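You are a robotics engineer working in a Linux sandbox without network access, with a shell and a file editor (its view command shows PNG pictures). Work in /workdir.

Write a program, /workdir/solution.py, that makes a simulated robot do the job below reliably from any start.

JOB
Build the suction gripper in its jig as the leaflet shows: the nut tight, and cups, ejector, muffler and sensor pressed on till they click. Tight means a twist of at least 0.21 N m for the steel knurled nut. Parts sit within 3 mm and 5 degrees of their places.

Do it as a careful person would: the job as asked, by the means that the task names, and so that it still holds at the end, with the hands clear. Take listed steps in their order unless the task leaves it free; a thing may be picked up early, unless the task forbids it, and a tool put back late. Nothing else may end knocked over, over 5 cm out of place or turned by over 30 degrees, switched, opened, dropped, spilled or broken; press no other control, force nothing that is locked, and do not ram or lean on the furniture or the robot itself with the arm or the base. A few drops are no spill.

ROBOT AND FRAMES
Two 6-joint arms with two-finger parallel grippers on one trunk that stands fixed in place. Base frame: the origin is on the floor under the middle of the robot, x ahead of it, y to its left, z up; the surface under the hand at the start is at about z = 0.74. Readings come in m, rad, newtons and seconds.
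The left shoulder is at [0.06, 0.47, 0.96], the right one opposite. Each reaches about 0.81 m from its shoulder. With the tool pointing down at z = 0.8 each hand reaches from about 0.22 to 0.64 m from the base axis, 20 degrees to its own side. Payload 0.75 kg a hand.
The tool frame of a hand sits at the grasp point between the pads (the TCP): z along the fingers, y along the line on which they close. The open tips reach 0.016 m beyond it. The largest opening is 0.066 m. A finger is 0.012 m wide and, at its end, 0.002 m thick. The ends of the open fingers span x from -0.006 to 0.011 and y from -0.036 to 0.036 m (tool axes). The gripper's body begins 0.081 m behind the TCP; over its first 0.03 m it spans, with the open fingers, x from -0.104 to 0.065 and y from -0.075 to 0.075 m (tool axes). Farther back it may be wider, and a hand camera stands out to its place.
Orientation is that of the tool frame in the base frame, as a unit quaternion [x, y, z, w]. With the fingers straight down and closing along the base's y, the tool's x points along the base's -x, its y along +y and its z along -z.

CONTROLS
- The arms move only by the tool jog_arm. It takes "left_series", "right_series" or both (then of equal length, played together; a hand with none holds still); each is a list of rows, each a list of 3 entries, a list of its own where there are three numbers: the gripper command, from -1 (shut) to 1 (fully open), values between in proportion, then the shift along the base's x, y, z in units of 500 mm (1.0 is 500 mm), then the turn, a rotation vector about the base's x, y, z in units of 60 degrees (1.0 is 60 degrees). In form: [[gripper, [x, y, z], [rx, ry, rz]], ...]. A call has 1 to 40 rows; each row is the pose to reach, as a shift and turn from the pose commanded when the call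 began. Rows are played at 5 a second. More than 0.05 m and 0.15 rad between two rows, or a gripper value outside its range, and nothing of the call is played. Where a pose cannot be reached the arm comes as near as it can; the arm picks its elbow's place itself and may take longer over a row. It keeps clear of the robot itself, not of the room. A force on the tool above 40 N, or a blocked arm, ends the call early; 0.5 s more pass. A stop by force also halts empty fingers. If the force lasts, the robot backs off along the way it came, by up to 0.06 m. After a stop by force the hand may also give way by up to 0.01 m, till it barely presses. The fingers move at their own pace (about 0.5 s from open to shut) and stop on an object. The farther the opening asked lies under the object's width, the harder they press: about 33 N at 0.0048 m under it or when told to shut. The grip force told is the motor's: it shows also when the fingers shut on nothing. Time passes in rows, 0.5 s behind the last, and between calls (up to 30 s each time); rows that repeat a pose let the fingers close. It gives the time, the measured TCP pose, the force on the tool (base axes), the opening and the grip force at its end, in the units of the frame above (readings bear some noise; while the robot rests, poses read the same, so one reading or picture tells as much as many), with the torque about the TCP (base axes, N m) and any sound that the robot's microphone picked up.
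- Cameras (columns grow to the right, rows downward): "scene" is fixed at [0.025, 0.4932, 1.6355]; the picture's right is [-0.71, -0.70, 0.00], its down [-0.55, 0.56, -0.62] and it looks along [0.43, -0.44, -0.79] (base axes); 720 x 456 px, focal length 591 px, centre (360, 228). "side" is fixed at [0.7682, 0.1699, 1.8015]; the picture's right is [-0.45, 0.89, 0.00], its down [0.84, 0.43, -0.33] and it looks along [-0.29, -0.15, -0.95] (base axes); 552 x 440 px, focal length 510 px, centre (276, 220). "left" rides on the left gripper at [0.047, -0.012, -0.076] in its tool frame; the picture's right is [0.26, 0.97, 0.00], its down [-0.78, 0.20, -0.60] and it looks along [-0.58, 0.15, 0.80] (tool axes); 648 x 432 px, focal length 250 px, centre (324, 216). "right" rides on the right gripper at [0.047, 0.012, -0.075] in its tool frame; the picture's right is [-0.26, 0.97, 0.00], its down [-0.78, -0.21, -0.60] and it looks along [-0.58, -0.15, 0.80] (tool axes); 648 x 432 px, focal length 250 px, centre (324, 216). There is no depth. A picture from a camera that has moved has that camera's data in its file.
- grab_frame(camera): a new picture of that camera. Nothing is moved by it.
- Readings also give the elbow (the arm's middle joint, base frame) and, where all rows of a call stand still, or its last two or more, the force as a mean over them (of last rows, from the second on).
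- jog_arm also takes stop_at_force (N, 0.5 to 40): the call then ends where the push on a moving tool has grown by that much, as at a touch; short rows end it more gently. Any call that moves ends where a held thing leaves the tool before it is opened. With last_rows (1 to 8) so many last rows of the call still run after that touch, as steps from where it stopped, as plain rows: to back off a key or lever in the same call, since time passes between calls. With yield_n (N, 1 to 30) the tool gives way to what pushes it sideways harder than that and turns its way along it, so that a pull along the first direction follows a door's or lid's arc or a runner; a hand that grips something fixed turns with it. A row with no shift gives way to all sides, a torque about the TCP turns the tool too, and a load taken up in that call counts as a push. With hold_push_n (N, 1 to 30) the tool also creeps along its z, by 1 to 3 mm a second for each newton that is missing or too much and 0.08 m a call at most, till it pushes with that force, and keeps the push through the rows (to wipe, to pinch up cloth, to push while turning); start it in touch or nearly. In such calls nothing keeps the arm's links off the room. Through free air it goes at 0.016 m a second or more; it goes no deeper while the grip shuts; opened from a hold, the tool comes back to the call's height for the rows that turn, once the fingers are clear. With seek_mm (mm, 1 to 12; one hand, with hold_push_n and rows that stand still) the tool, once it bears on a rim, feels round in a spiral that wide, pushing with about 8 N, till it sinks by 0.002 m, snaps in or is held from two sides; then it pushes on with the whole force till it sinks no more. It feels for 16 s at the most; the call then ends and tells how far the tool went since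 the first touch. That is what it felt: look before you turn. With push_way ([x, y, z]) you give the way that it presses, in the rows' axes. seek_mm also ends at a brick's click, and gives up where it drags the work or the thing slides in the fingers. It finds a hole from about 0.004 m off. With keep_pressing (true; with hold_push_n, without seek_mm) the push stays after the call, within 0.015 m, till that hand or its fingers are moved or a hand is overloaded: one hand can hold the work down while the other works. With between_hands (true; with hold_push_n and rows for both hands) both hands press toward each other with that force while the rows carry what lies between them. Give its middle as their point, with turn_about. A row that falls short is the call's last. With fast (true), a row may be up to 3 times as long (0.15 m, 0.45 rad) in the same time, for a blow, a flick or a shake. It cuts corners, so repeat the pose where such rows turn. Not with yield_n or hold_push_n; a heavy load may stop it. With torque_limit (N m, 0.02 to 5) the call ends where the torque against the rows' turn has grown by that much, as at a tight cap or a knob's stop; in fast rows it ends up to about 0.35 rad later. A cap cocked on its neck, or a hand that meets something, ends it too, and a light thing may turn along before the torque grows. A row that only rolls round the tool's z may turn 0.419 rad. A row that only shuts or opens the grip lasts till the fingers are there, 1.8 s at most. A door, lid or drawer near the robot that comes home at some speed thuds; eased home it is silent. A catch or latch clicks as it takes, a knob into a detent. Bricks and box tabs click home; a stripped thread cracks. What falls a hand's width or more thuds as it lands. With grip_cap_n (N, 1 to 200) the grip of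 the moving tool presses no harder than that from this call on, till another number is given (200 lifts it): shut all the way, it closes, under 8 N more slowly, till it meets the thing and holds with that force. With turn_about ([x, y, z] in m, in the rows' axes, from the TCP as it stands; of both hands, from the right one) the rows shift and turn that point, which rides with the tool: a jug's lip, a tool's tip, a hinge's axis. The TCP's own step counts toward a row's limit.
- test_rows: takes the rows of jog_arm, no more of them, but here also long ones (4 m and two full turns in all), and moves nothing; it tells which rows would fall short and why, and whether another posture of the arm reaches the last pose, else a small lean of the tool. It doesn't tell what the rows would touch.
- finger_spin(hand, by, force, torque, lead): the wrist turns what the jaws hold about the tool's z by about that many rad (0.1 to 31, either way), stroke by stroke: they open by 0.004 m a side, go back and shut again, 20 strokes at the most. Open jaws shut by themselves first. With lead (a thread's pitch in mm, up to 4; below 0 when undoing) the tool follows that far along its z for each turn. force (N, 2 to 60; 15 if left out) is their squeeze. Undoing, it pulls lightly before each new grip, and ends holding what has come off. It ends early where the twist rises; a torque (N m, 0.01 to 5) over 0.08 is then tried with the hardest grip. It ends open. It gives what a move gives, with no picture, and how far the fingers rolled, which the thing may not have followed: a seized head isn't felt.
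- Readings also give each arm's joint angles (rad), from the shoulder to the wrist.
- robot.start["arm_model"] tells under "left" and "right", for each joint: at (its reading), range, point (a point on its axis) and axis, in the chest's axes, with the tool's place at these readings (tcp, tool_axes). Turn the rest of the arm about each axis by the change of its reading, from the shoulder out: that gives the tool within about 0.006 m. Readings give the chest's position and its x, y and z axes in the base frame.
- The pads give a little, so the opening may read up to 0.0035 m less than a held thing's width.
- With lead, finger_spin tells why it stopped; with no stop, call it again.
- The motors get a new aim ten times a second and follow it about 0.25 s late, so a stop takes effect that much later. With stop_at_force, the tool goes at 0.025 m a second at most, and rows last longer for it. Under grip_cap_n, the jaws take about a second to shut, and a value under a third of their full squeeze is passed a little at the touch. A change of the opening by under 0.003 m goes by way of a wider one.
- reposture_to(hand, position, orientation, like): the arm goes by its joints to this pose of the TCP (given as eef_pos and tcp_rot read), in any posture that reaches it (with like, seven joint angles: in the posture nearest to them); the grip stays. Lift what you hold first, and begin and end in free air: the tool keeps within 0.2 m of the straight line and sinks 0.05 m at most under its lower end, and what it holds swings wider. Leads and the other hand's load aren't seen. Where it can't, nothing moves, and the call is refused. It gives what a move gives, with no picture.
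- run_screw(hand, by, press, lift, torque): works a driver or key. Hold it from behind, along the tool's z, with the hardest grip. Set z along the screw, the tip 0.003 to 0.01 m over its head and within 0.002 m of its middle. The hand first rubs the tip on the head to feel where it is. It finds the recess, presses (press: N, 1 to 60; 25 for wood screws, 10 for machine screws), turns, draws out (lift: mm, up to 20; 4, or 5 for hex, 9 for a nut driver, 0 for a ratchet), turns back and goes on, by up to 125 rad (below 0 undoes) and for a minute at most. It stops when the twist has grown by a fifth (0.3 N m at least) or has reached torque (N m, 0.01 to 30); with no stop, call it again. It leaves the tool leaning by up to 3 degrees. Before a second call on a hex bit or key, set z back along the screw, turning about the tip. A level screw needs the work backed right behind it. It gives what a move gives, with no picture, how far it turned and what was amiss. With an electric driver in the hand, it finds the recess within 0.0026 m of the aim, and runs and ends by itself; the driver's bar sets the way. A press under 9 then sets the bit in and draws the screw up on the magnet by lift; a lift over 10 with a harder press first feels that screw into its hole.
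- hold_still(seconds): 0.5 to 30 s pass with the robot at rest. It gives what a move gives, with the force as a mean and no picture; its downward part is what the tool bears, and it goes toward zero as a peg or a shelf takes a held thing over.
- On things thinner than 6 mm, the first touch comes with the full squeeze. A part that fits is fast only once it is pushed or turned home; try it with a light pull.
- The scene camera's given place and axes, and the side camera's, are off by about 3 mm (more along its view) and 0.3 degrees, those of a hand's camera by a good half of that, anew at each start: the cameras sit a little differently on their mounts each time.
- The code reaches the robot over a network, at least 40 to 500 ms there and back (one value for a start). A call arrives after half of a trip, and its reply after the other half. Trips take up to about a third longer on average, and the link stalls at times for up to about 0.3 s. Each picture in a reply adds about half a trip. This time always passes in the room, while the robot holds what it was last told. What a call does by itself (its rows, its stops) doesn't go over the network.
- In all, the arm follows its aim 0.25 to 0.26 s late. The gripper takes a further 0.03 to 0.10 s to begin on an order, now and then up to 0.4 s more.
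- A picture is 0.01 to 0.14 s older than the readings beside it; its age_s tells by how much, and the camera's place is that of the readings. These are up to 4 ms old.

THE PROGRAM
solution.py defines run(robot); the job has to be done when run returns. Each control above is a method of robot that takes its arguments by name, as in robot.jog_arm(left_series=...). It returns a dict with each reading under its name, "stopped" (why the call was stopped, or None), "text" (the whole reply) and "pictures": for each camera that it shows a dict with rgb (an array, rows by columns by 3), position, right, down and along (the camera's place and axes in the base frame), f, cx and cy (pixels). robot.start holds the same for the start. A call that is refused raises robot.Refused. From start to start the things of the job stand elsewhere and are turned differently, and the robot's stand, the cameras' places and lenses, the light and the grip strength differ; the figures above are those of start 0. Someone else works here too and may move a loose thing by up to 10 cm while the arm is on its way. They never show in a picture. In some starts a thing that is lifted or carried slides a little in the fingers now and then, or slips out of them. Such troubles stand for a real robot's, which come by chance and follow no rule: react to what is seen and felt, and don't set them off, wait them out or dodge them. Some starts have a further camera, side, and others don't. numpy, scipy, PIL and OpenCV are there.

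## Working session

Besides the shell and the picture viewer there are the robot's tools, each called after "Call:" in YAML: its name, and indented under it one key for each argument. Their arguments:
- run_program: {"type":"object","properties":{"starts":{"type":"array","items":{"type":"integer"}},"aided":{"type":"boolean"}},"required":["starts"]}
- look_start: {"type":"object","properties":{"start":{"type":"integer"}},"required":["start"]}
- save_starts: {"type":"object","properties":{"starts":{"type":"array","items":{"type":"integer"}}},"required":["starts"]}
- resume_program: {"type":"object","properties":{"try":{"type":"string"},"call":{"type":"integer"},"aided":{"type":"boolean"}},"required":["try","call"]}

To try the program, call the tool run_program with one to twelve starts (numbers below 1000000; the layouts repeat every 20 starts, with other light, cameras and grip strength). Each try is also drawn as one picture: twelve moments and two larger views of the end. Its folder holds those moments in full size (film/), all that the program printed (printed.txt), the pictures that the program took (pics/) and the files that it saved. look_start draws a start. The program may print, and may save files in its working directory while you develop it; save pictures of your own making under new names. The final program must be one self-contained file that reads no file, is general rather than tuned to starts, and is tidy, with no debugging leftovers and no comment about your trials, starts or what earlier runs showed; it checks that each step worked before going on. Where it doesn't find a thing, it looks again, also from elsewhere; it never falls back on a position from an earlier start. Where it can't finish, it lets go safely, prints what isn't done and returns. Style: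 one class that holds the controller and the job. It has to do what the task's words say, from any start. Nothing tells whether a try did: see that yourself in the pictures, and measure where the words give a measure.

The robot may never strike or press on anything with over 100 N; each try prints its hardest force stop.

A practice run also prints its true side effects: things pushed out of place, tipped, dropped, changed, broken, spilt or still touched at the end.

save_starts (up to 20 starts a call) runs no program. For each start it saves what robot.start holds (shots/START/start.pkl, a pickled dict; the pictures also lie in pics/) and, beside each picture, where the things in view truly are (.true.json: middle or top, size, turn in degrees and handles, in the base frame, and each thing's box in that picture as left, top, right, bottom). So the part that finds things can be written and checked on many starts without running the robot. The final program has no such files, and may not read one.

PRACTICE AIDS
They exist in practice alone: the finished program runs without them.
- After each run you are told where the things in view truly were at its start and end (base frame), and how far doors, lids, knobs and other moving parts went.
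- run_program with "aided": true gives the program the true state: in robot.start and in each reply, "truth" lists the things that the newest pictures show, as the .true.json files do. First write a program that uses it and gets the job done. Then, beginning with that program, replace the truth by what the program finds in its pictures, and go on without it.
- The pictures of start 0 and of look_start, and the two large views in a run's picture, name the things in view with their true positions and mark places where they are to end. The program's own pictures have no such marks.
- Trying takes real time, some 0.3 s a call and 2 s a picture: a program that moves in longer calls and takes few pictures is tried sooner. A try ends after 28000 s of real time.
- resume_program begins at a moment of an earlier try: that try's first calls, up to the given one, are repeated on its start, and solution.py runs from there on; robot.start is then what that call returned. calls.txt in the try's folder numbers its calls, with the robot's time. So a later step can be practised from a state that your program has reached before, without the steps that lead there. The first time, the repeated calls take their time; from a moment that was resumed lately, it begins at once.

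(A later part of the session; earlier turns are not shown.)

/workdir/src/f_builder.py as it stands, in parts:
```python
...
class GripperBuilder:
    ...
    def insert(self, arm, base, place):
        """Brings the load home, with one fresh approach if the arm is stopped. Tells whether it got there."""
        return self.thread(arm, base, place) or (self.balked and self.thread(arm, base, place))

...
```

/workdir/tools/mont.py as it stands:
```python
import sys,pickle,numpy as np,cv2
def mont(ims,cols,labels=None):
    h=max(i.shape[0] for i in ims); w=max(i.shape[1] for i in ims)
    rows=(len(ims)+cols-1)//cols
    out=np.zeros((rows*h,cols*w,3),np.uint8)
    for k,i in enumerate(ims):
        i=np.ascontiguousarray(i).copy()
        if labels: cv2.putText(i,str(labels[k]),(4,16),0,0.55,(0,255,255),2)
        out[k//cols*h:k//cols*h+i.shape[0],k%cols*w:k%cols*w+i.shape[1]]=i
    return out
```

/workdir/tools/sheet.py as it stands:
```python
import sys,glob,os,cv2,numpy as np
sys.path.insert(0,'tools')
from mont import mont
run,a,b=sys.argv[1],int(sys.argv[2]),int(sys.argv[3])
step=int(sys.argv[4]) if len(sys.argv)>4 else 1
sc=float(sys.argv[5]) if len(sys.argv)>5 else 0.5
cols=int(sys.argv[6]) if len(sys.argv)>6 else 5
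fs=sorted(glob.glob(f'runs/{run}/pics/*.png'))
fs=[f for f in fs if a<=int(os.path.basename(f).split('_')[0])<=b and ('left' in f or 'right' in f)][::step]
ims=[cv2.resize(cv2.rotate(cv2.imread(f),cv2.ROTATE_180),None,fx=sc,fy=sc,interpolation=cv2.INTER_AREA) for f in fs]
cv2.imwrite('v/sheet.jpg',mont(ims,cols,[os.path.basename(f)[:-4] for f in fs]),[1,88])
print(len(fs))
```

Call:
run_program:
  starts: [236,237,238,239,240,241,242,243,244,245,246,247]

```text
start 236: the program ran to its end; ended at 758 s after 138 calls; force stops 0; side effects: none; picture: runs/049_start236/film.png
truly, at the start (base frame, m): round tool flange middle [0.488, -0.161, 0.767], turned -56.0 degrees; orange gripper frame middle [0.653, -0.213, 0.761], turned -91.0 degrees; steel cup stem middle [0.53, 0.435, 0.779], turned -61.0 degrees; red spring sleeve middle [0.477, 0.406, 0.758], turned -61.0 degrees; steel cup stem middle [0.556, 0.387, 0.779], turned -61.0 degrees; red spring sleeve middle [0.504, 0.358, 0.758], turned -61.0 degrees; steel cup stem middle [0.583, 0.339, 0.779], turned -61.0 degrees; red spring sleeve middle [0.531, 0.31, 0.758], turned -61.0 degrees; steel cup stem middle [0.61, 0.291, 0.779], turned -61.0 degrees; red spring sleeve middle [0.557, 0.262, 0.758], turned -61.0 degrees; blue suction cup middle [0.425, 0.377, 0.764], turned -61.0 degrees; blue suction cup middle [0.451, 0.329, 0.764], turned -61.0 degrees; blue suction cup middle [0.478, 0.281, 0.764], turned -61.0 degrees; blue suction cup middle [0.505, 0.233, 0.764], turned -61.0 degrees; steel knurled nut middle [0.542, -0.278, 0.747], turned -67.0 degrees; black vacuum ejector middle [0.47, -0.273, 0.752], turned -65.0 degrees
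truly, at the end (base frame, m): round tool flange middle [0.488, -0.161, 0.767], turned -56.0 degrees; orange gripper frame middle [0.653, -0.213, 0.761], turned -91.0 degrees; steel cup stem middle [0.53, 0.435, 0.779], turned -61.0 degrees; red spring sleeve middle [0.477, 0.406, 0.758], turned -61.0 degrees; steel cup stem middle [0.556, 0.387, 0.779], turned -61.0 degrees; red spring sleeve middle [0.504, 0.358, 0.758], turned -61.0 degrees; steel cup stem middle [0.583, 0.339, 0.779], turned -61.0 degrees; red spring sleeve middle [0.531, 0.31, 0.758], turned -61.0 degrees; steel cup stem middle [0.61, 0.291, 0.779], turned -61.0 degrees; red spring sleeve middle [0.557, 0.262, 0.758], turned -61.0 degrees; blue suction cup middle [0.425, 0.377, 0.764], turned -61.0 degrees; blue suction cup middle [0.451, 0.329, 0.764], turned -61.0 degrees; blue suction cup middle [0.478, 0.281, 0.764], turned -61.0 degrees; blue suction cup middle [0.505, 0.233, 0.764], turned -61.0 degrees; steel knurled nut middle [0.542, -0.278, 0.747], turned -67.0 degrees; black vacuum ejector middle [0.47, -0.273, 0.752], turned -65.0 degrees
Looking again: the flange was not where it should be.
Stopped: the flange was not found. Not done: flange, stem, stem, stem, stem, frame, nut, ejector, sensor, muffler, sleeve, sleeve, sleeve, sleeve, cup, cup, cup, cup.

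start 237: the program ran to its end; ended at 1918 s after 832 calls; force stops 0; side effects: none; picture: runs/049_start237/film.png
truly, at the start (base frame, m): round tool flange middle [0.394, -0.04, 0.767], turned -58.0 degrees; orange gripper frame middle [0.623, -0.233, 0.761], turned -86.0 degrees; steel cup stem middle [0.499, 0.445, 0.779], turned -65.0 degrees; red spring sleeve middle [0.445, 0.42, 0.758], turned -65.0 degrees; steel cup stem middle [0.522, 0.395, 0.779], turned -65.0 degrees; red spring sleeve middle [0.468, 0.37, 0.758], turned -65.0 degrees; steel cup stem middle [0.545, 0.345, 0.779], turned -65.0 degrees; red spring sleeve middle [0.491, 0.32, 0.758], turned -65.0 degrees; steel cup stem middle [0.568, 0.295, 0.779], turned -65.0 degrees; red spring sleeve middle [0.514, 0.27, 0.758], turned -65.0 degrees; blue suction cup middle [0.39, 0.395, 0.764], turned -65.0 degrees; blue suction cup middle [0.413, 0.345, 0.764], turned -65.0 degrees; blue suction cup middle [0.436, 0.295, 0.764], turned -65.0 degrees; blue suction cup middle [0.459, 0.245, 0.764], turned -65.0 degrees; steel knurled nut middle [0.511, -0.253, 0.747], turned -129.0 degrees; black vacuum ejector middle [0.441, -0.208, 0.752], turned -112.0 degrees
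truly, at the end (base frame, m): round tool flange middle [0.535, 0.03, 0.777], turned -1.0 degrees; orange gripper frame middle [0.535, 0.031, 0.791], turned -90.0 degrees; steel cup stem middle [0.487, 0.121, 0.793], turned -104.0 degrees; red spring sleeve middle [0.487, 0.121, 0.802], turned -104.0 degrees; steel cup stem middle [0.583, 0.12, 0.793], turned -93.0 degrees; red spring sleeve middle [0.583, 0.12, 0.802], turned -90.0 degrees; steel cup stem middle [0.504, -0.06, 0.793], turned -134.0 degrees; red spring sleeve middle [0.504, -0.06, 0.802], turned -119.0 degrees; steel cup stem middle [0.566, -0.06, 0.793], turned -122.0 degrees; red spring sleeve middle [0.566, -0.06, 0.802], turned -119.0 degrees; blue suction cup middle [0.487, 0.121, 0.828], turned -104.0 degrees; blue suction cup middle [0.583, 0.12, 0.828], turned -106.0 degrees; blue suction cup middle [0.504, -0.06, 0.828], turned -121.0 degrees; blue suction cup middle [0.566, -0.06, 0.828], turned -106.0 degrees; steel knurled nut middle [0.535, 0.03, 0.799], turned -116.0 degrees; black vacuum ejector middle [0.529, 0.083, 0.805], turned -91.0 degrees
Built: the nut withstood 0.66 N m and 7 catches hold.

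start 238: the program ran to its end; ended at 2149 s after 846 calls; force stops 0; side effects: none; picture: runs/049_start238/film.png
truly, at the start (base frame, m): round tool flange middle [0.496, -0.161, 0.767], turned -90.0 degrees; orange gripper frame middle [0.636, -0.181, 0.761], turned -91.0 degrees; steel cup stem middle [0.586, 0.46, 0.779], turned -75.0 degrees; red spring sleeve middle [0.529, 0.445, 0.758], turned -75.0 degrees; steel cup stem middle [0.601, 0.407, 0.779], turned -75.0 degrees; red spring sleeve middle [0.543, 0.392, 0.758], turned -75.0 degrees; steel cup stem middle [0.615, 0.354, 0.779], turned -75.0 degrees; red spring sleeve middle [0.557, 0.339, 0.758], turned -75.0 degrees; steel cup stem middle [0.63, 0.301, 0.779], turned -75.0 degrees; red spring sleeve middle [0.572, 0.286, 0.758], turned -75.0 degrees; blue suction cup middle [0.471, 0.429, 0.764], turned -75.0 degrees; blue suction cup middle [0.485, 0.376, 0.764], turned -75.0 degrees; blue suction cup middle [0.499, 0.323, 0.764], turned -75.0 degrees; blue suction cup middle [0.514, 0.27, 0.764], turned -75.0 degrees; steel knurled nut middle [0.399, -0.221, 0.747], turned -106.0 degrees; black vacuum ejector middle [0.473, -0.315, 0.752], turned -107.0 degrees
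truly, at the end (base frame, m): round tool flange middle [0.535, 0.03, 0.777], turned -90.0 degrees; orange gripper frame middle [0.534, 0.031, 0.791], turned -90.0 degrees; steel cup stem middle [0.487, 0.12, 0.793], turned -125.0 degrees; red spring sleeve middle [0.486, 0.121, 0.802], turned -119.0 degrees; steel cup stem middle [0.583, 0.12, 0.793], turned -102.0 degrees; red spring sleeve middle [0.582, 0.12, 0.802], turned -92.0 degrees; steel cup stem middle [0.504, -0.06, 0.793], turned -124.0 degrees; red spring sleeve middle [0.504, -0.06, 0.802], turned -134.0 degrees; steel cup stem middle [0.566, -0.059, 0.793], turned -136.0 degrees; red spring sleeve middle [0.566, -0.059, 0.802], turned -133.0 degrees; blue suction cup middle [0.487, 0.12, 0.828], turned -121.0 degrees; blue suction cup middle [0.583, 0.12, 0.828], turned -106.0 degrees; blue suction cup middle [0.504, -0.06, 0.828], turned -133.0 degrees; blue suction cup middle [0.566, -0.059, 0.828], turned -121.0 degrees; steel knurled nut middle [0.535, 0.03, 0.799], turned -26.0 degrees; black vacuum ejector middle [0.528, 0.083, 0.805], turned -90.0 degrees
Looking again: the stem slipped out of the fingers.
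Pressing again: a catch is open after fitting the muffler.
Built: the nut withstood 0.45 N m and 7 catches hold.

start 239: the program ran to its end; ended at 1915 s after 821 calls; force stops 0; side effects: none; picture: runs/049_start239/film.png
truly, at the start (base frame, m): round tool flange middle [0.47, -0.167, 0.767], turned -72.0 degrees; orange gripper frame middle [0.624, -0.195, 0.761], turned -74.0 degrees; steel cup stem middle [0.484, 0.4, 0.779], turned -76.0 degrees; red spring sleeve middle [0.426, 0.385, 0.758], turned -76.0 degrees; steel cup stem middle [0.498, 0.347, 0.779], turned -76.0 degrees; red spring sleeve middle [0.44, 0.332, 0.758], turned -76.0 degrees; steel cup stem middle [0.512, 0.293, 0.779], turned -76.0 degrees; red spring sleeve middle [0.453, 0.278, 0.758], turned -76.0 degrees; steel cup stem middle [0.525, 0.24, 0.779], turned -76.0 degrees; red spring sleeve middle [0.467, 0.225, 0.758], turned -76.0 degrees; blue suction cup middle [0.368, 0.37, 0.764], turned -76.0 degrees; blue suction cup middle [0.382, 0.317, 0.764], turned -76.0 degrees; blue suction cup middle [0.395, 0.264, 0.764], turned -76.0 degrees; blue suction cup middle [0.409, 0.21, 0.764], turned -76.0 degrees; steel knurled nut middle [0.382, -0.116, 0.747], turned -61.0 degrees; black vacuum ejector middle [0.365, -0.287, 0.752], turned -120.0 degrees
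truly, at the end (base frame, m): round tool flange middle [0.535, 0.03, 0.777], turned -1.0 degrees; orange gripper frame middle [0.534, 0.031, 0.791], turned -90.0 degrees; steel cup stem middle [0.487, 0.12, 0.793], turned -123.0 degrees; red spring sleeve middle [0.487, 0.12, 0.802], turned -104.0 degrees; steel cup stem middle [0.583, 0.121, 0.793], turned -88.0 degrees; red spring sleeve middle [0.583, 0.121, 0.802], turned -90.0 degrees; steel cup stem middle [0.504, -0.059, 0.793], turned -134.0 degrees; red spring sleeve middle [0.504, -0.06, 0.802], turned -122.0 degrees; steel cup stem middle [0.566, -0.059, 0.793], turned -123.0 degrees; red spring sleeve middle [0.566, -0.06, 0.802], turned -119.0 degrees; blue suction cup middle [0.487, 0.12, 0.828], turned -105.0 degrees; blue suction cup middle [0.583, 0.121, 0.828], turned -90.0 degrees; blue suction cup middle [0.504, -0.059, 0.828], turned -120.0 degrees; blue suction cup middle [0.566, -0.059, 0.828], turned -119.0 degrees; steel knurled nut middle [0.535, 0.03, 0.799], turned -73.0 degrees; black vacuum ejector middle [0.528, 0.083, 0.805], turned -91.0 degrees
Built: the nut withstood 0.58 N m and 7 catches hold.

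start 240: the program ran to its end; ended at 2057 s after 892 calls; force stops 0; side effects: none; picture: runs/049_start240/film.png
truly, at the start (base frame, m): round tool flange middle [0.415, -0.173, 0.767], turned -69.0 degrees; orange gripper frame middle [0.606, -0.197, 0.761], turned -93.0 degrees; steel cup stem middle [0.594, 0.439, 0.779], turned -90.0 degrees; red spring sleeve middle [0.534, 0.439, 0.758], turned -90.0 degrees; steel cup stem middle [0.595, 0.384, 0.779], turned -90.0 degrees; red spring sleeve middle [0.535, 0.384, 0.758], turned -90.0 degrees; steel cup stem middle [0.595, 0.329, 0.779], turned -90.0 degrees; red spring sleeve middle [0.535, 0.329, 0.758], turned -90.0 degrees; steel cup stem middle [0.596, 0.274, 0.779], turned -90.0 degrees; red spring sleeve middle [0.536, 0.274, 0.758], turned -90.0 degrees; blue suction cup middle [0.474, 0.438, 0.764], turned -90.0 degrees; blue suction cup middle [0.475, 0.383, 0.764], turned -90.0 degrees; blue suction cup middle [0.475, 0.328, 0.764], turned -90.0 degrees; blue suction cup middle [0.476, 0.273, 0.764], turned -90.0 degrees; steel knurled nut middle [0.403, -0.247, 0.747], turned -90.0 degrees; black vacuum ejector middle [0.464, -0.295, 0.752], turned -112.0 degrees
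truly, at the end (base frame, m): round tool flange middle [0.535, 0.03, 0.777], turned 0.0 degrees; orange gripper frame middle [0.535, 0.03, 0.791], turned -90.0 degrees; steel cup stem middle [0.487, 0.12, 0.793], turned -134.0 degrees; red spring sleeve middle [0.487, 0.12, 0.802], turned -135.0 degrees; steel cup stem middle [0.583, 0.12, 0.793], turned -101.0 degrees; red spring sleeve middle [0.583, 0.12, 0.802], turned -103.0 degrees; steel cup stem middle [0.504, -0.06, 0.793], turned -146.0 degrees; red spring sleeve middle [0.505, -0.06, 0.802], turned -148.0 degrees; steel cup stem middle [0.566, -0.06, 0.793], turned -146.0 degrees; red spring sleeve middle [0.567, -0.06, 0.802], turned -134.0 degrees; blue suction cup middle [0.487, 0.12, 0.828], turned -135.0 degrees; blue suction cup middle [0.583, 0.12, 0.828], turned -105.0 degrees; blue suction cup middle [0.504, -0.06, 0.828], turned -151.0 degrees; blue suction cup middle [0.566, -0.06, 0.828], turned -132.0 degrees; steel knurled nut middle [0.535, 0.03, 0.799], turned -67.0 degrees; black vacuum ejector middle [0.529, 0.082, 0.805], turned -89.0 degrees
Looking again: the flange slipped out of the fingers.
Built: the nut withstood 0.47 N m and 7 catches hold.

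start 241: the program ran to its end; ended at 1918 s after 803 calls; force stops 0; side effects: none; picture: runs/049_start241/film.png
truly, at the start (base frame, m): round tool flange middle [0.401, -0.138, 0.767], turned -86.0 degrees; orange gripper frame middle [0.625, -0.195, 0.761], turned -100.0 degrees; steel cup stem middle [0.563, 0.404, 0.779], turned -91.0 degrees; red spring sleeve middle [0.503, 0.405, 0.758], turned -91.0 degrees; steel cup stem middle [0.561, 0.349, 0.779], turned -91.0 degrees; red spring sleeve middle [0.501, 0.35, 0.758], turned -91.0 degrees; steel cup stem middle [0.56, 0.294, 0.779], turned -91.0 degrees; red spring sleeve middle [0.5, 0.295, 0.758], turned -91.0 degrees; steel cup stem middle [0.558, 0.239, 0.779], turned -91.0 degrees; red spring sleeve middle [0.498, 0.24, 0.758], turned -91.0 degrees; blue suction cup middle [0.443, 0.407, 0.764], turned -91.0 degrees; blue suction cup middle [0.441, 0.352, 0.764], turned -91.0 degrees; blue suction cup middle [0.44, 0.297, 0.764], turned -91.0 degrees; blue suction cup middle [0.439, 0.242, 0.764], turned -91.0 degrees; steel knurled nut middle [0.403, -0.248, 0.747], turned -81.0 degrees; black vacuum ejector middle [0.431, -0.309, 0.752], turned -128.0 degrees
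truly, at the end (base frame, m): round tool flange middle [0.535, 0.03, 0.777], turned -90.0 degrees; orange gripper frame middle [0.535, 0.03, 0.791], turned -90.0 degrees; steel cup stem middle [0.487, 0.12, 0.793], turned -135.0 degrees; red spring sleeve middle [0.487, 0.12, 0.802], turned -135.0 degrees; steel cup stem middle [0.583, 0.12, 0.793], turned -103.0 degrees; red spring sleeve middle [0.583, 0.12, 0.802], turned -103.0 degrees; steel cup stem middle [0.504, -0.06, 0.793], turned -135.0 degrees; red spring sleeve middle [0.504, -0.06, 0.802], turned -134.0 degrees; steel cup stem middle [0.566, -0.06, 0.793], turned -134.0 degrees; red spring sleeve middle [0.566, -0.06, 0.802], turned -120.0 degrees; blue suction cup middle [0.487, 0.12, 0.828], turned -135.0 degrees; blue suction cup middle [0.583, 0.12, 0.828], turned -121.0 degrees; blue suction cup middle [0.504, -0.06, 0.828], turned -134.0 degrees; blue suction cup middle [0.566, -0.06, 0.828], turned -118.0 degrees; steel knurled nut middle [0.535, 0.03, 0.799], turned 18.0 degrees; black vacuum ejector middle [0.529, 0.082, 0.805], turned -91.0 degrees
Looking again: the ejector was not where it should be.
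Built: the nut withstood 0.48 N m and 7 catches hold.

start 242: the program ran to its end; ended at 1879 s after 851 calls; force stops 0; side effects: none; picture: runs/049_start242/film.png
truly, at the start (base frame, m): round tool flange middle [0.398, -0.037, 0.767], turned -101.0 degrees; orange gripper frame middle [0.606, -0.246, 0.761], turned -89.0 degrees; steel cup stem middle [0.631, 0.381, 0.779], turned -119.0 degrees; red spring sleeve middle [0.579, 0.41, 0.758], turned -119.0 degrees; steel cup stem middle [0.604, 0.333, 0.779], turned -119.0 degrees; red spring sleeve middle [0.552, 0.362, 0.758], turned -119.0 degrees; steel cup stem middle [0.577, 0.285, 0.779], turned -119.0 degrees; red spring sleeve middle [0.525, 0.315, 0.758], turned -119.0 degrees; steel cup stem middle [0.55, 0.237, 0.779], turned -119.0 degrees; red spring sleeve middle [0.498, 0.267, 0.758], turned -119.0 degrees; blue suction cup middle [0.527, 0.44, 0.764], turned -119.0 degrees; blue suction cup middle [0.5, 0.392, 0.764], turned -119.0 degrees; blue suction cup middle [0.472, 0.344, 0.764], turned -119.0 degrees; blue suction cup middle [0.445, 0.296, 0.764], turned -119.0 degrees; steel knurled nut middle [0.423, -0.158, 0.747], turned -109.0 degrees; black vacuum ejector middle [0.438, -0.271, 0.752], turned -61.0 degrees
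truly, at the end (base frame, m): round tool flange middle [0.535, 0.03, 0.777], turned -91.0 degrees; orange gripper frame middle [0.534, 0.031, 0.791], turned -90.0 degrees; steel cup stem middle [0.487, 0.12, 0.793], turned -136.0 degrees; red spring sleeve middle [0.486, 0.121, 0.802], turned -164.0 degrees; steel cup stem middle [0.583, 0.12, 0.793], turned -136.0 degrees; red spring sleeve middle [0.582, 0.12, 0.802], turned -137.0 degrees; steel cup stem middle [0.504, -0.06, 0.793], turned -168.0 degrees; red spring sleeve middle [0.504, -0.06, 0.802], turned -167.0 degrees; steel cup stem middle [0.566, -0.06, 0.793], turned -147.0 degrees; red spring sleeve middle [0.566, -0.06, 0.802], turned -150.0 degrees; blue suction cup middle [0.487, 0.12, 0.828], turned -151.0 degrees; blue suction cup middle [0.583, 0.12, 0.828], turned -150.0 degrees; blue suction cup middle [0.504, -0.06, 0.828], turned -164.0 degrees; blue suction cup middle [0.566, -0.06, 0.828], turned -151.0 degrees; steel knurled nut middle [0.535, 0.03, 0.799], turned -48.0 degrees; black vacuum ejector middle [0.528, 0.083, 0.805], turned -90.0 degrees
Pressing again: a catch is open after fitting the muffler.
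Built: the nut withstood 0.47 N m and 7 catches hold.

start 243: the program ran to its end; ended at 1919 s after 827 calls; force stops 0; side effects: none; picture: runs/049_start243/film.png
truly, at the start (base frame, m): round tool flange middle [0.399, -0.139, 0.767], turned -58.0 degrees; orange gripper frame middle [0.63, -0.214, 0.761], turned -75.0 degrees; steel cup stem middle [0.53, 0.381, 0.779], turned -86.0 degrees; red spring sleeve middle [0.471, 0.378, 0.758], turned -86.0 degrees; steel cup stem middle [0.534, 0.327, 0.779], turned -86.0 degrees; red spring sleeve middle [0.474, 0.323, 0.758], turned -86.0 degrees; steel cup stem middle [0.538, 0.272, 0.779], turned -86.0 degrees; red spring sleeve middle [0.478, 0.268, 0.758], turned -86.0 degrees; steel cup stem middle [0.541, 0.217, 0.779], turned -86.0 degrees; red spring sleeve middle [0.481, 0.213, 0.758], turned -86.0 degrees; blue suction cup middle [0.411, 0.374, 0.764], turned -86.0 degrees; blue suction cup middle [0.414, 0.319, 0.764], turned -86.0 degrees; blue suction cup middle [0.418, 0.264, 0.764], turned -86.0 degrees; blue suction cup middle [0.421, 0.209, 0.764], turned -86.0 degrees; steel knurled nut middle [0.489, -0.233, 0.747], turned -94.0 degrees; black vacuum ejector middle [0.378, -0.301, 0.752], turned -67.0 degrees
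truly, at the end (base frame, m): round tool flange middle [0.535, 0.03, 0.777], turned 0.0 degrees; orange gripper frame middle [0.535, 0.03, 0.791], turned -90.0 degrees; steel cup stem middle [0.487, 0.12, 0.793], turned -122.0 degrees; red spring sleeve middle [0.487, 0.12, 0.802], turned -119.0 degrees; steel cup stem middle [0.583, 0.12, 0.793], turned -103.0 degrees; red spring sleeve middle [0.583, 0.121, 0.802], turned -92.0 degrees; steel cup stem middle [0.504, -0.06, 0.793], turned -134.0 degrees; red spring sleeve middle [0.504, -0.061, 0.802], turned -137.0 degrees; steel cup stem middle [0.566, -0.06, 0.793], turned -134.0 degrees; red spring sleeve middle [0.566, -0.06, 0.802], turned -135.0 degrees; blue suction cup middle [0.487, 0.12, 0.828], turned -121.0 degrees; blue suction cup middle [0.583, 0.12, 0.828], turned -90.0 degrees; blue suction cup middle [0.504, -0.06, 0.828], turned -135.0 degrees; blue suction cup middle [0.566, -0.06, 0.828], turned -121.0 degrees; steel knurled nut middle [0.535, 0.03, 0.799], turned 171.0 degrees; black vacuum ejector middle [0.529, 0.082, 0.805], turned -90.0 degrees
Built: the nut withstood 0.37 N m and 7 catches hold.

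start 244: the program ran to its end; ended at 2367 s after 886 calls; force stops 0; side effects: none; picture: runs/049_start244/film.png
truly, at the start (base frame, m): round tool flange middle [0.451, -0.141, 0.767], turned -114.0 degrees; orange gripper frame middle [0.604, -0.195, 0.761], turned -94.0 degrees; steel cup stem middle [0.582, 0.397, 0.779], turned -117.0 degrees; red spring sleeve middle [0.529, 0.424, 0.758], turned -117.0 degrees; steel cup stem middle [0.558, 0.348, 0.779], turned -117.0 degrees; red spring sleeve middle [0.504, 0.375, 0.758], turned -117.0 degrees; steel cup stem middle [0.533, 0.299, 0.779], turned -117.0 degrees; red spring sleeve middle [0.479, 0.325, 0.758], turned -117.0 degrees; steel cup stem middle [0.508, 0.249, 0.779], turned -117.0 degrees; red spring sleeve middle [0.455, 0.276, 0.758], turned -117.0 degrees; blue suction cup middle [0.475, 0.451, 0.764], turned -117.0 degrees; blue suction cup middle [0.45, 0.402, 0.764], turned -117.0 degrees; blue suction cup middle [0.426, 0.352, 0.764], turned -117.0 degrees; blue suction cup middle [0.401, 0.303, 0.764], turned -117.0 degrees; steel knurled nut middle [0.388, -0.227, 0.747], turned -96.0 degrees; black vacuum ejector middle [0.483, -0.212, 0.752], turned -103.0 degrees
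truly, at the end (base frame, m): round tool flange middle [0.535, 0.03, 0.777], turned -180.0 degrees; orange gripper frame middle [0.535, 0.03, 0.791], turned -90.0 degrees; steel cup stem middle [0.487, 0.12, 0.793], turned -148.0 degrees; red spring sleeve middle [0.487, 0.12, 0.802], turned -150.0 degrees; steel cup stem middle [0.583, 0.12, 0.793], turned -138.0 degrees; red spring sleeve middle [0.582, 0.12, 0.802], turned -135.0 degrees; steel cup stem middle [0.504, -0.06, 0.793], turned -168.0 degrees; red spring sleeve middle [0.504, -0.06, 0.802], turned -167.0 degrees; steel cup stem middle [0.566, -0.06, 0.793], turned -167.0 degrees; red spring sleeve middle [0.566, -0.06, 0.802], turned -165.0 degrees; blue suction cup middle [0.487, 0.12, 0.828], turned -166.0 degrees; blue suction cup middle [0.583, 0.12, 0.828], turned -120.0 degrees; blue suction cup middle [0.504, -0.06, 0.828], turned 180.0 degrees; blue suction cup middle [0.566, -0.06, 0.828], turned -164.0 degrees; steel knurled nut middle [0.535, 0.03, 0.799], turned -71.0 degrees; black vacuum ejector middle [0.529, 0.082, 0.805], turned -91.0 degrees
Built: the nut withstood 0.30 N m and 7 catches hold.

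start 245: the program ran to its end; ended at 1913 s after 818 calls; force stops 0; side effects: none; picture: runs/049_start245/film.png
truly, at the start (base frame, m): round tool flange middle [0.374, -0.103, 0.767], turned -92.0 degrees; orange gripper frame middle [0.617, -0.193, 0.761], turned -89.0 degrees; steel cup stem middle [0.55, 0.368, 0.779], turned -96.0 degrees; red spring sleeve middle [0.49, 0.374, 0.758], turned -96.0 degrees; steel cup stem middle [0.545, 0.314, 0.779], turned -96.0 degrees; red spring sleeve middle [0.485, 0.32, 0.758], turned -96.0 degrees; steel cup stem middle [0.539, 0.259, 0.779], turned -96.0 degrees; red spring sleeve middle [0.479, 0.265, 0.758], turned -96.0 degrees; steel cup stem middle [0.534, 0.204, 0.779], turned -96.0 degrees; red spring sleeve middle [0.474, 0.21, 0.758], turned -96.0 degrees; blue suction cup middle [0.431, 0.38, 0.764], turned -96.0 degrees; blue suction cup middle [0.425, 0.326, 0.764], turned -96.0 degrees; blue suction cup middle [0.42, 0.271, 0.764], turned -96.0 degrees; blue suction cup middle [0.414, 0.216, 0.764], turned -96.0 degrees; steel knurled nut middle [0.501, -0.204, 0.747], turned -97.0 degrees; black vacuum ejector middle [0.457, -0.273, 0.752], turned -90.0 degrees
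truly, at the end (base frame, m): round tool flange middle [0.535, 0.03, 0.777], turned -90.0 degrees; orange gripper frame middle [0.535, 0.03, 0.791], turned -90.0 degrees; steel cup stem middle [0.487, 0.12, 0.793], turned -127.0 degrees; red spring sleeve middle [0.487, 0.12, 0.802], turned -121.0 degrees; steel cup stem middle [0.583, 0.12, 0.793], turned -122.0 degrees; red spring sleeve middle [0.583, 0.12, 0.802], turned -119.0 degrees; steel cup stem middle [0.504, -0.06, 0.793], turned -133.0 degrees; red spring sleeve middle [0.505, -0.06, 0.802], turned -133.0 degrees; steel cup stem middle [0.566, -0.06, 0.793], turned -127.0 degrees; red spring sleeve middle [0.567, -0.06, 0.802], turned -119.0 degrees; blue suction cup middle [0.487, 0.12, 0.828], turned -120.0 degrees; blue suction cup middle [0.583, 0.12, 0.828], turned -121.0 degrees; blue suction cup middle [0.504, -0.06, 0.828], turned -135.0 degrees; blue suction cup middle [0.566, -0.06, 0.828], turned -119.0 degrees; steel knurled nut middle [0.535, 0.03, 0.799], turned -180.0 degrees; black vacuum ejector middle [0.529, 0.082, 0.805], turned -91.0 degrees
Built: the nut withstood 0.37 N m and 7 catches hold.

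start 246: the program ran to its end; ended at 1832 s after 856 calls; force stops 0; side effects: none; picture: runs/049_start246/film.png
truly, at the start (base frame, m): round tool flange middle [0.38, -0.101, 0.767], turned -61.0 degrees; orange gripper frame middle [0.615, -0.211, 0.761], turned -100.0 degrees; steel cup stem middle [0.592, 0.43, 0.779], turned -80.0 degrees; red spring sleeve middle [0.533, 0.42, 0.758], turned -80.0 degrees; steel cup stem middle [0.601, 0.376, 0.779], turned -80.0 degrees; red spring sleeve middle [0.542, 0.366, 0.758], turned -80.0 degrees; steel cup stem middle [0.611, 0.322, 0.779], turned -80.0 degrees; red spring sleeve middle [0.552, 0.312, 0.758], turned -80.0 degrees; steel cup stem middle [0.62, 0.268, 0.779], turned -80.0 degrees; red spring sleeve middle [0.561, 0.258, 0.758], turned -80.0 degrees; blue suction cup middle [0.474, 0.41, 0.764], turned -80.0 degrees; blue suction cup middle [0.483, 0.356, 0.764], turned -80.0 degrees; blue suction cup middle [0.492, 0.302, 0.764], turned -80.0 degrees; blue suction cup middle [0.502, 0.248, 0.764], turned -80.0 degrees; steel knurled nut middle [0.478, -0.178, 0.747], turned -104.0 degrees; black vacuum ejector middle [0.473, -0.259, 0.752], turned -104.0 degrees
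truly, at the end (base frame, m): round tool flange middle [0.535, 0.03, 0.777], turned -91.0 degrees; orange gripper frame middle [0.535, 0.031, 0.791], turned -90.0 degrees; steel cup stem middle [0.487, 0.12, 0.793], turned -124.0 degrees; red spring sleeve middle [0.487, 0.12, 0.802], turned -120.0 degrees; steel cup stem middle [0.583, 0.12, 0.793], turned -101.0 degrees; red spring sleeve middle [0.583, 0.121, 0.802], turned -103.0 degrees; steel cup stem middle [0.504, -0.06, 0.793], turned -133.0 degrees; red spring sleeve middle [0.504, -0.06, 0.802], turned -134.0 degrees; steel cup stem middle [0.566, -0.06, 0.793], turned -137.0 degrees; red spring sleeve middle [0.566, -0.06, 0.802], turned -133.0 degrees; blue suction cup middle [0.487, 0.12, 0.828], turned -121.0 degrees; blue suction cup middle [0.583, 0.12, 0.828], turned -90.0 degrees; blue suction cup middle [0.504, -0.06, 0.828], turned -135.0 degrees; blue suction cup middle [0.566, -0.06, 0.828], turned -135.0 degrees; steel knurled nut middle [0.535, 0.03, 0.799], turned 141.0 degrees; black vacuum ejector middle [0.529, 0.083, 0.805], turned -90.0 degrees
Built: the nut withstood 0.59 N m and 7 catches hold.

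start 247: the program ran to its end; ended at 1875 s after 867 calls; force stops 0; side effects: none; picture: runs/049_start247/film.png
truly, at the start (base frame, m): round tool flange middle [0.42, -0.123, 0.767], turned -57.0 degrees; orange gripper frame middle [0.622, -0.192, 0.761], turned -95.0 degrees; steel cup stem middle [0.556, 0.423, 0.779], turned -69.0 degrees; red spring sleeve middle [0.499, 0.401, 0.758], turned -69.0 degrees; steel cup stem middle [0.575, 0.371, 0.779], turned -69.0 degrees; red spring sleeve middle [0.519, 0.35, 0.758], turned -69.0 degrees; steel cup stem middle [0.594, 0.32, 0.779], turned -69.0 degrees; red spring sleeve middle [0.538, 0.298, 0.758], turned -69.0 degrees; steel cup stem middle [0.614, 0.268, 0.779], turned -69.0 degrees; red spring sleeve middle [0.558, 0.247, 0.758], turned -69.0 degrees; blue suction cup middle [0.443, 0.38, 0.764], turned -69.0 degrees; blue suction cup middle [0.463, 0.329, 0.764], turned -69.0 degrees; blue suction cup middle [0.482, 0.277, 0.764], turned -69.0 degrees; blue suction cup middle [0.502, 0.226, 0.764], turned -69.0 degrees; steel knurled nut middle [0.458, -0.21, 0.747], turned -91.0 degrees; black vacuum ejector middle [0.381, -0.23, 0.752], turned -83.0 degrees
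truly, at the end (base frame, m): round tool flange middle [0.535, 0.03, 0.777], turned -1.0 degrees; orange gripper frame middle [0.534, 0.031, 0.791], turned -90.0 degrees; steel cup stem middle [0.487, 0.12, 0.793], turned -109.0 degrees; red spring sleeve middle [0.486, 0.12, 0.802], turned -105.0 degrees; steel cup stem middle [0.583, 0.12, 0.793], turned -91.0 degrees; red spring sleeve middle [0.583, 0.12, 0.802], turned -90.0 degrees; steel cup stem middle [0.504, -0.06, 0.793], turned -124.0 degrees; red spring sleeve middle [0.504, -0.06, 0.802], turned -120.0 degrees; steel cup stem middle [0.566, -0.06, 0.793], turned -124.0 degrees; red spring sleeve middle [0.566, -0.06, 0.802], turned -119.0 degrees; blue suction cup middle [0.487, 0.12, 0.828], turned -104.0 degrees; blue suction cup middle [0.583, 0.12, 0.828], turned -76.0 degrees; blue suction cup middle [0.504, -0.06, 0.828], turned -116.0 degrees; blue suction cup middle [0.566, -0.06, 0.828], turned -120.0 degrees; steel knurled nut middle [0.535, 0.03, 0.799], turned -21.0 degrees; black vacuum ejector middle [0.528, 0.083, 0.805], turned -90.0 degrees
Looking again: the ejector slipped out of the fingers.
Built: the nut withstood 0.38 N m and 7 catches hold.
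```

```bash
cd /workdir; python3 tools/sheet.py 049_start236 0 200 1 0.4 8; cp v/sheet.jpg v/s236.jpg; python3 - <<'EOF'
import sys,glob,cv2,os; sys.path.insert(0,'tools')
from mont import mont
ims=[];lab=[]
for s in range(237,248):
    fs=sorted(glob.glob(f'runs/049_start{s}/pics/*.png'),key=lambda f:int(os.path.basename(f).split('_')[0]))
    fs=[f for f in fs if 'left' in f]
    ims.append(cv2.resize(cv2.rotate(cv2.imread(fs[-1]),cv2.ROTATE_180),None,fx=0.72,fy=0.72,interpolation=cv2.INTER_AREA)); lab.append(f'{s} '+os.path.basename(fs[-1]))
cv2.imwrite('v/ends.jpg',mont(ims,4,lab),[1,90])
EOF
```

```text
59
```

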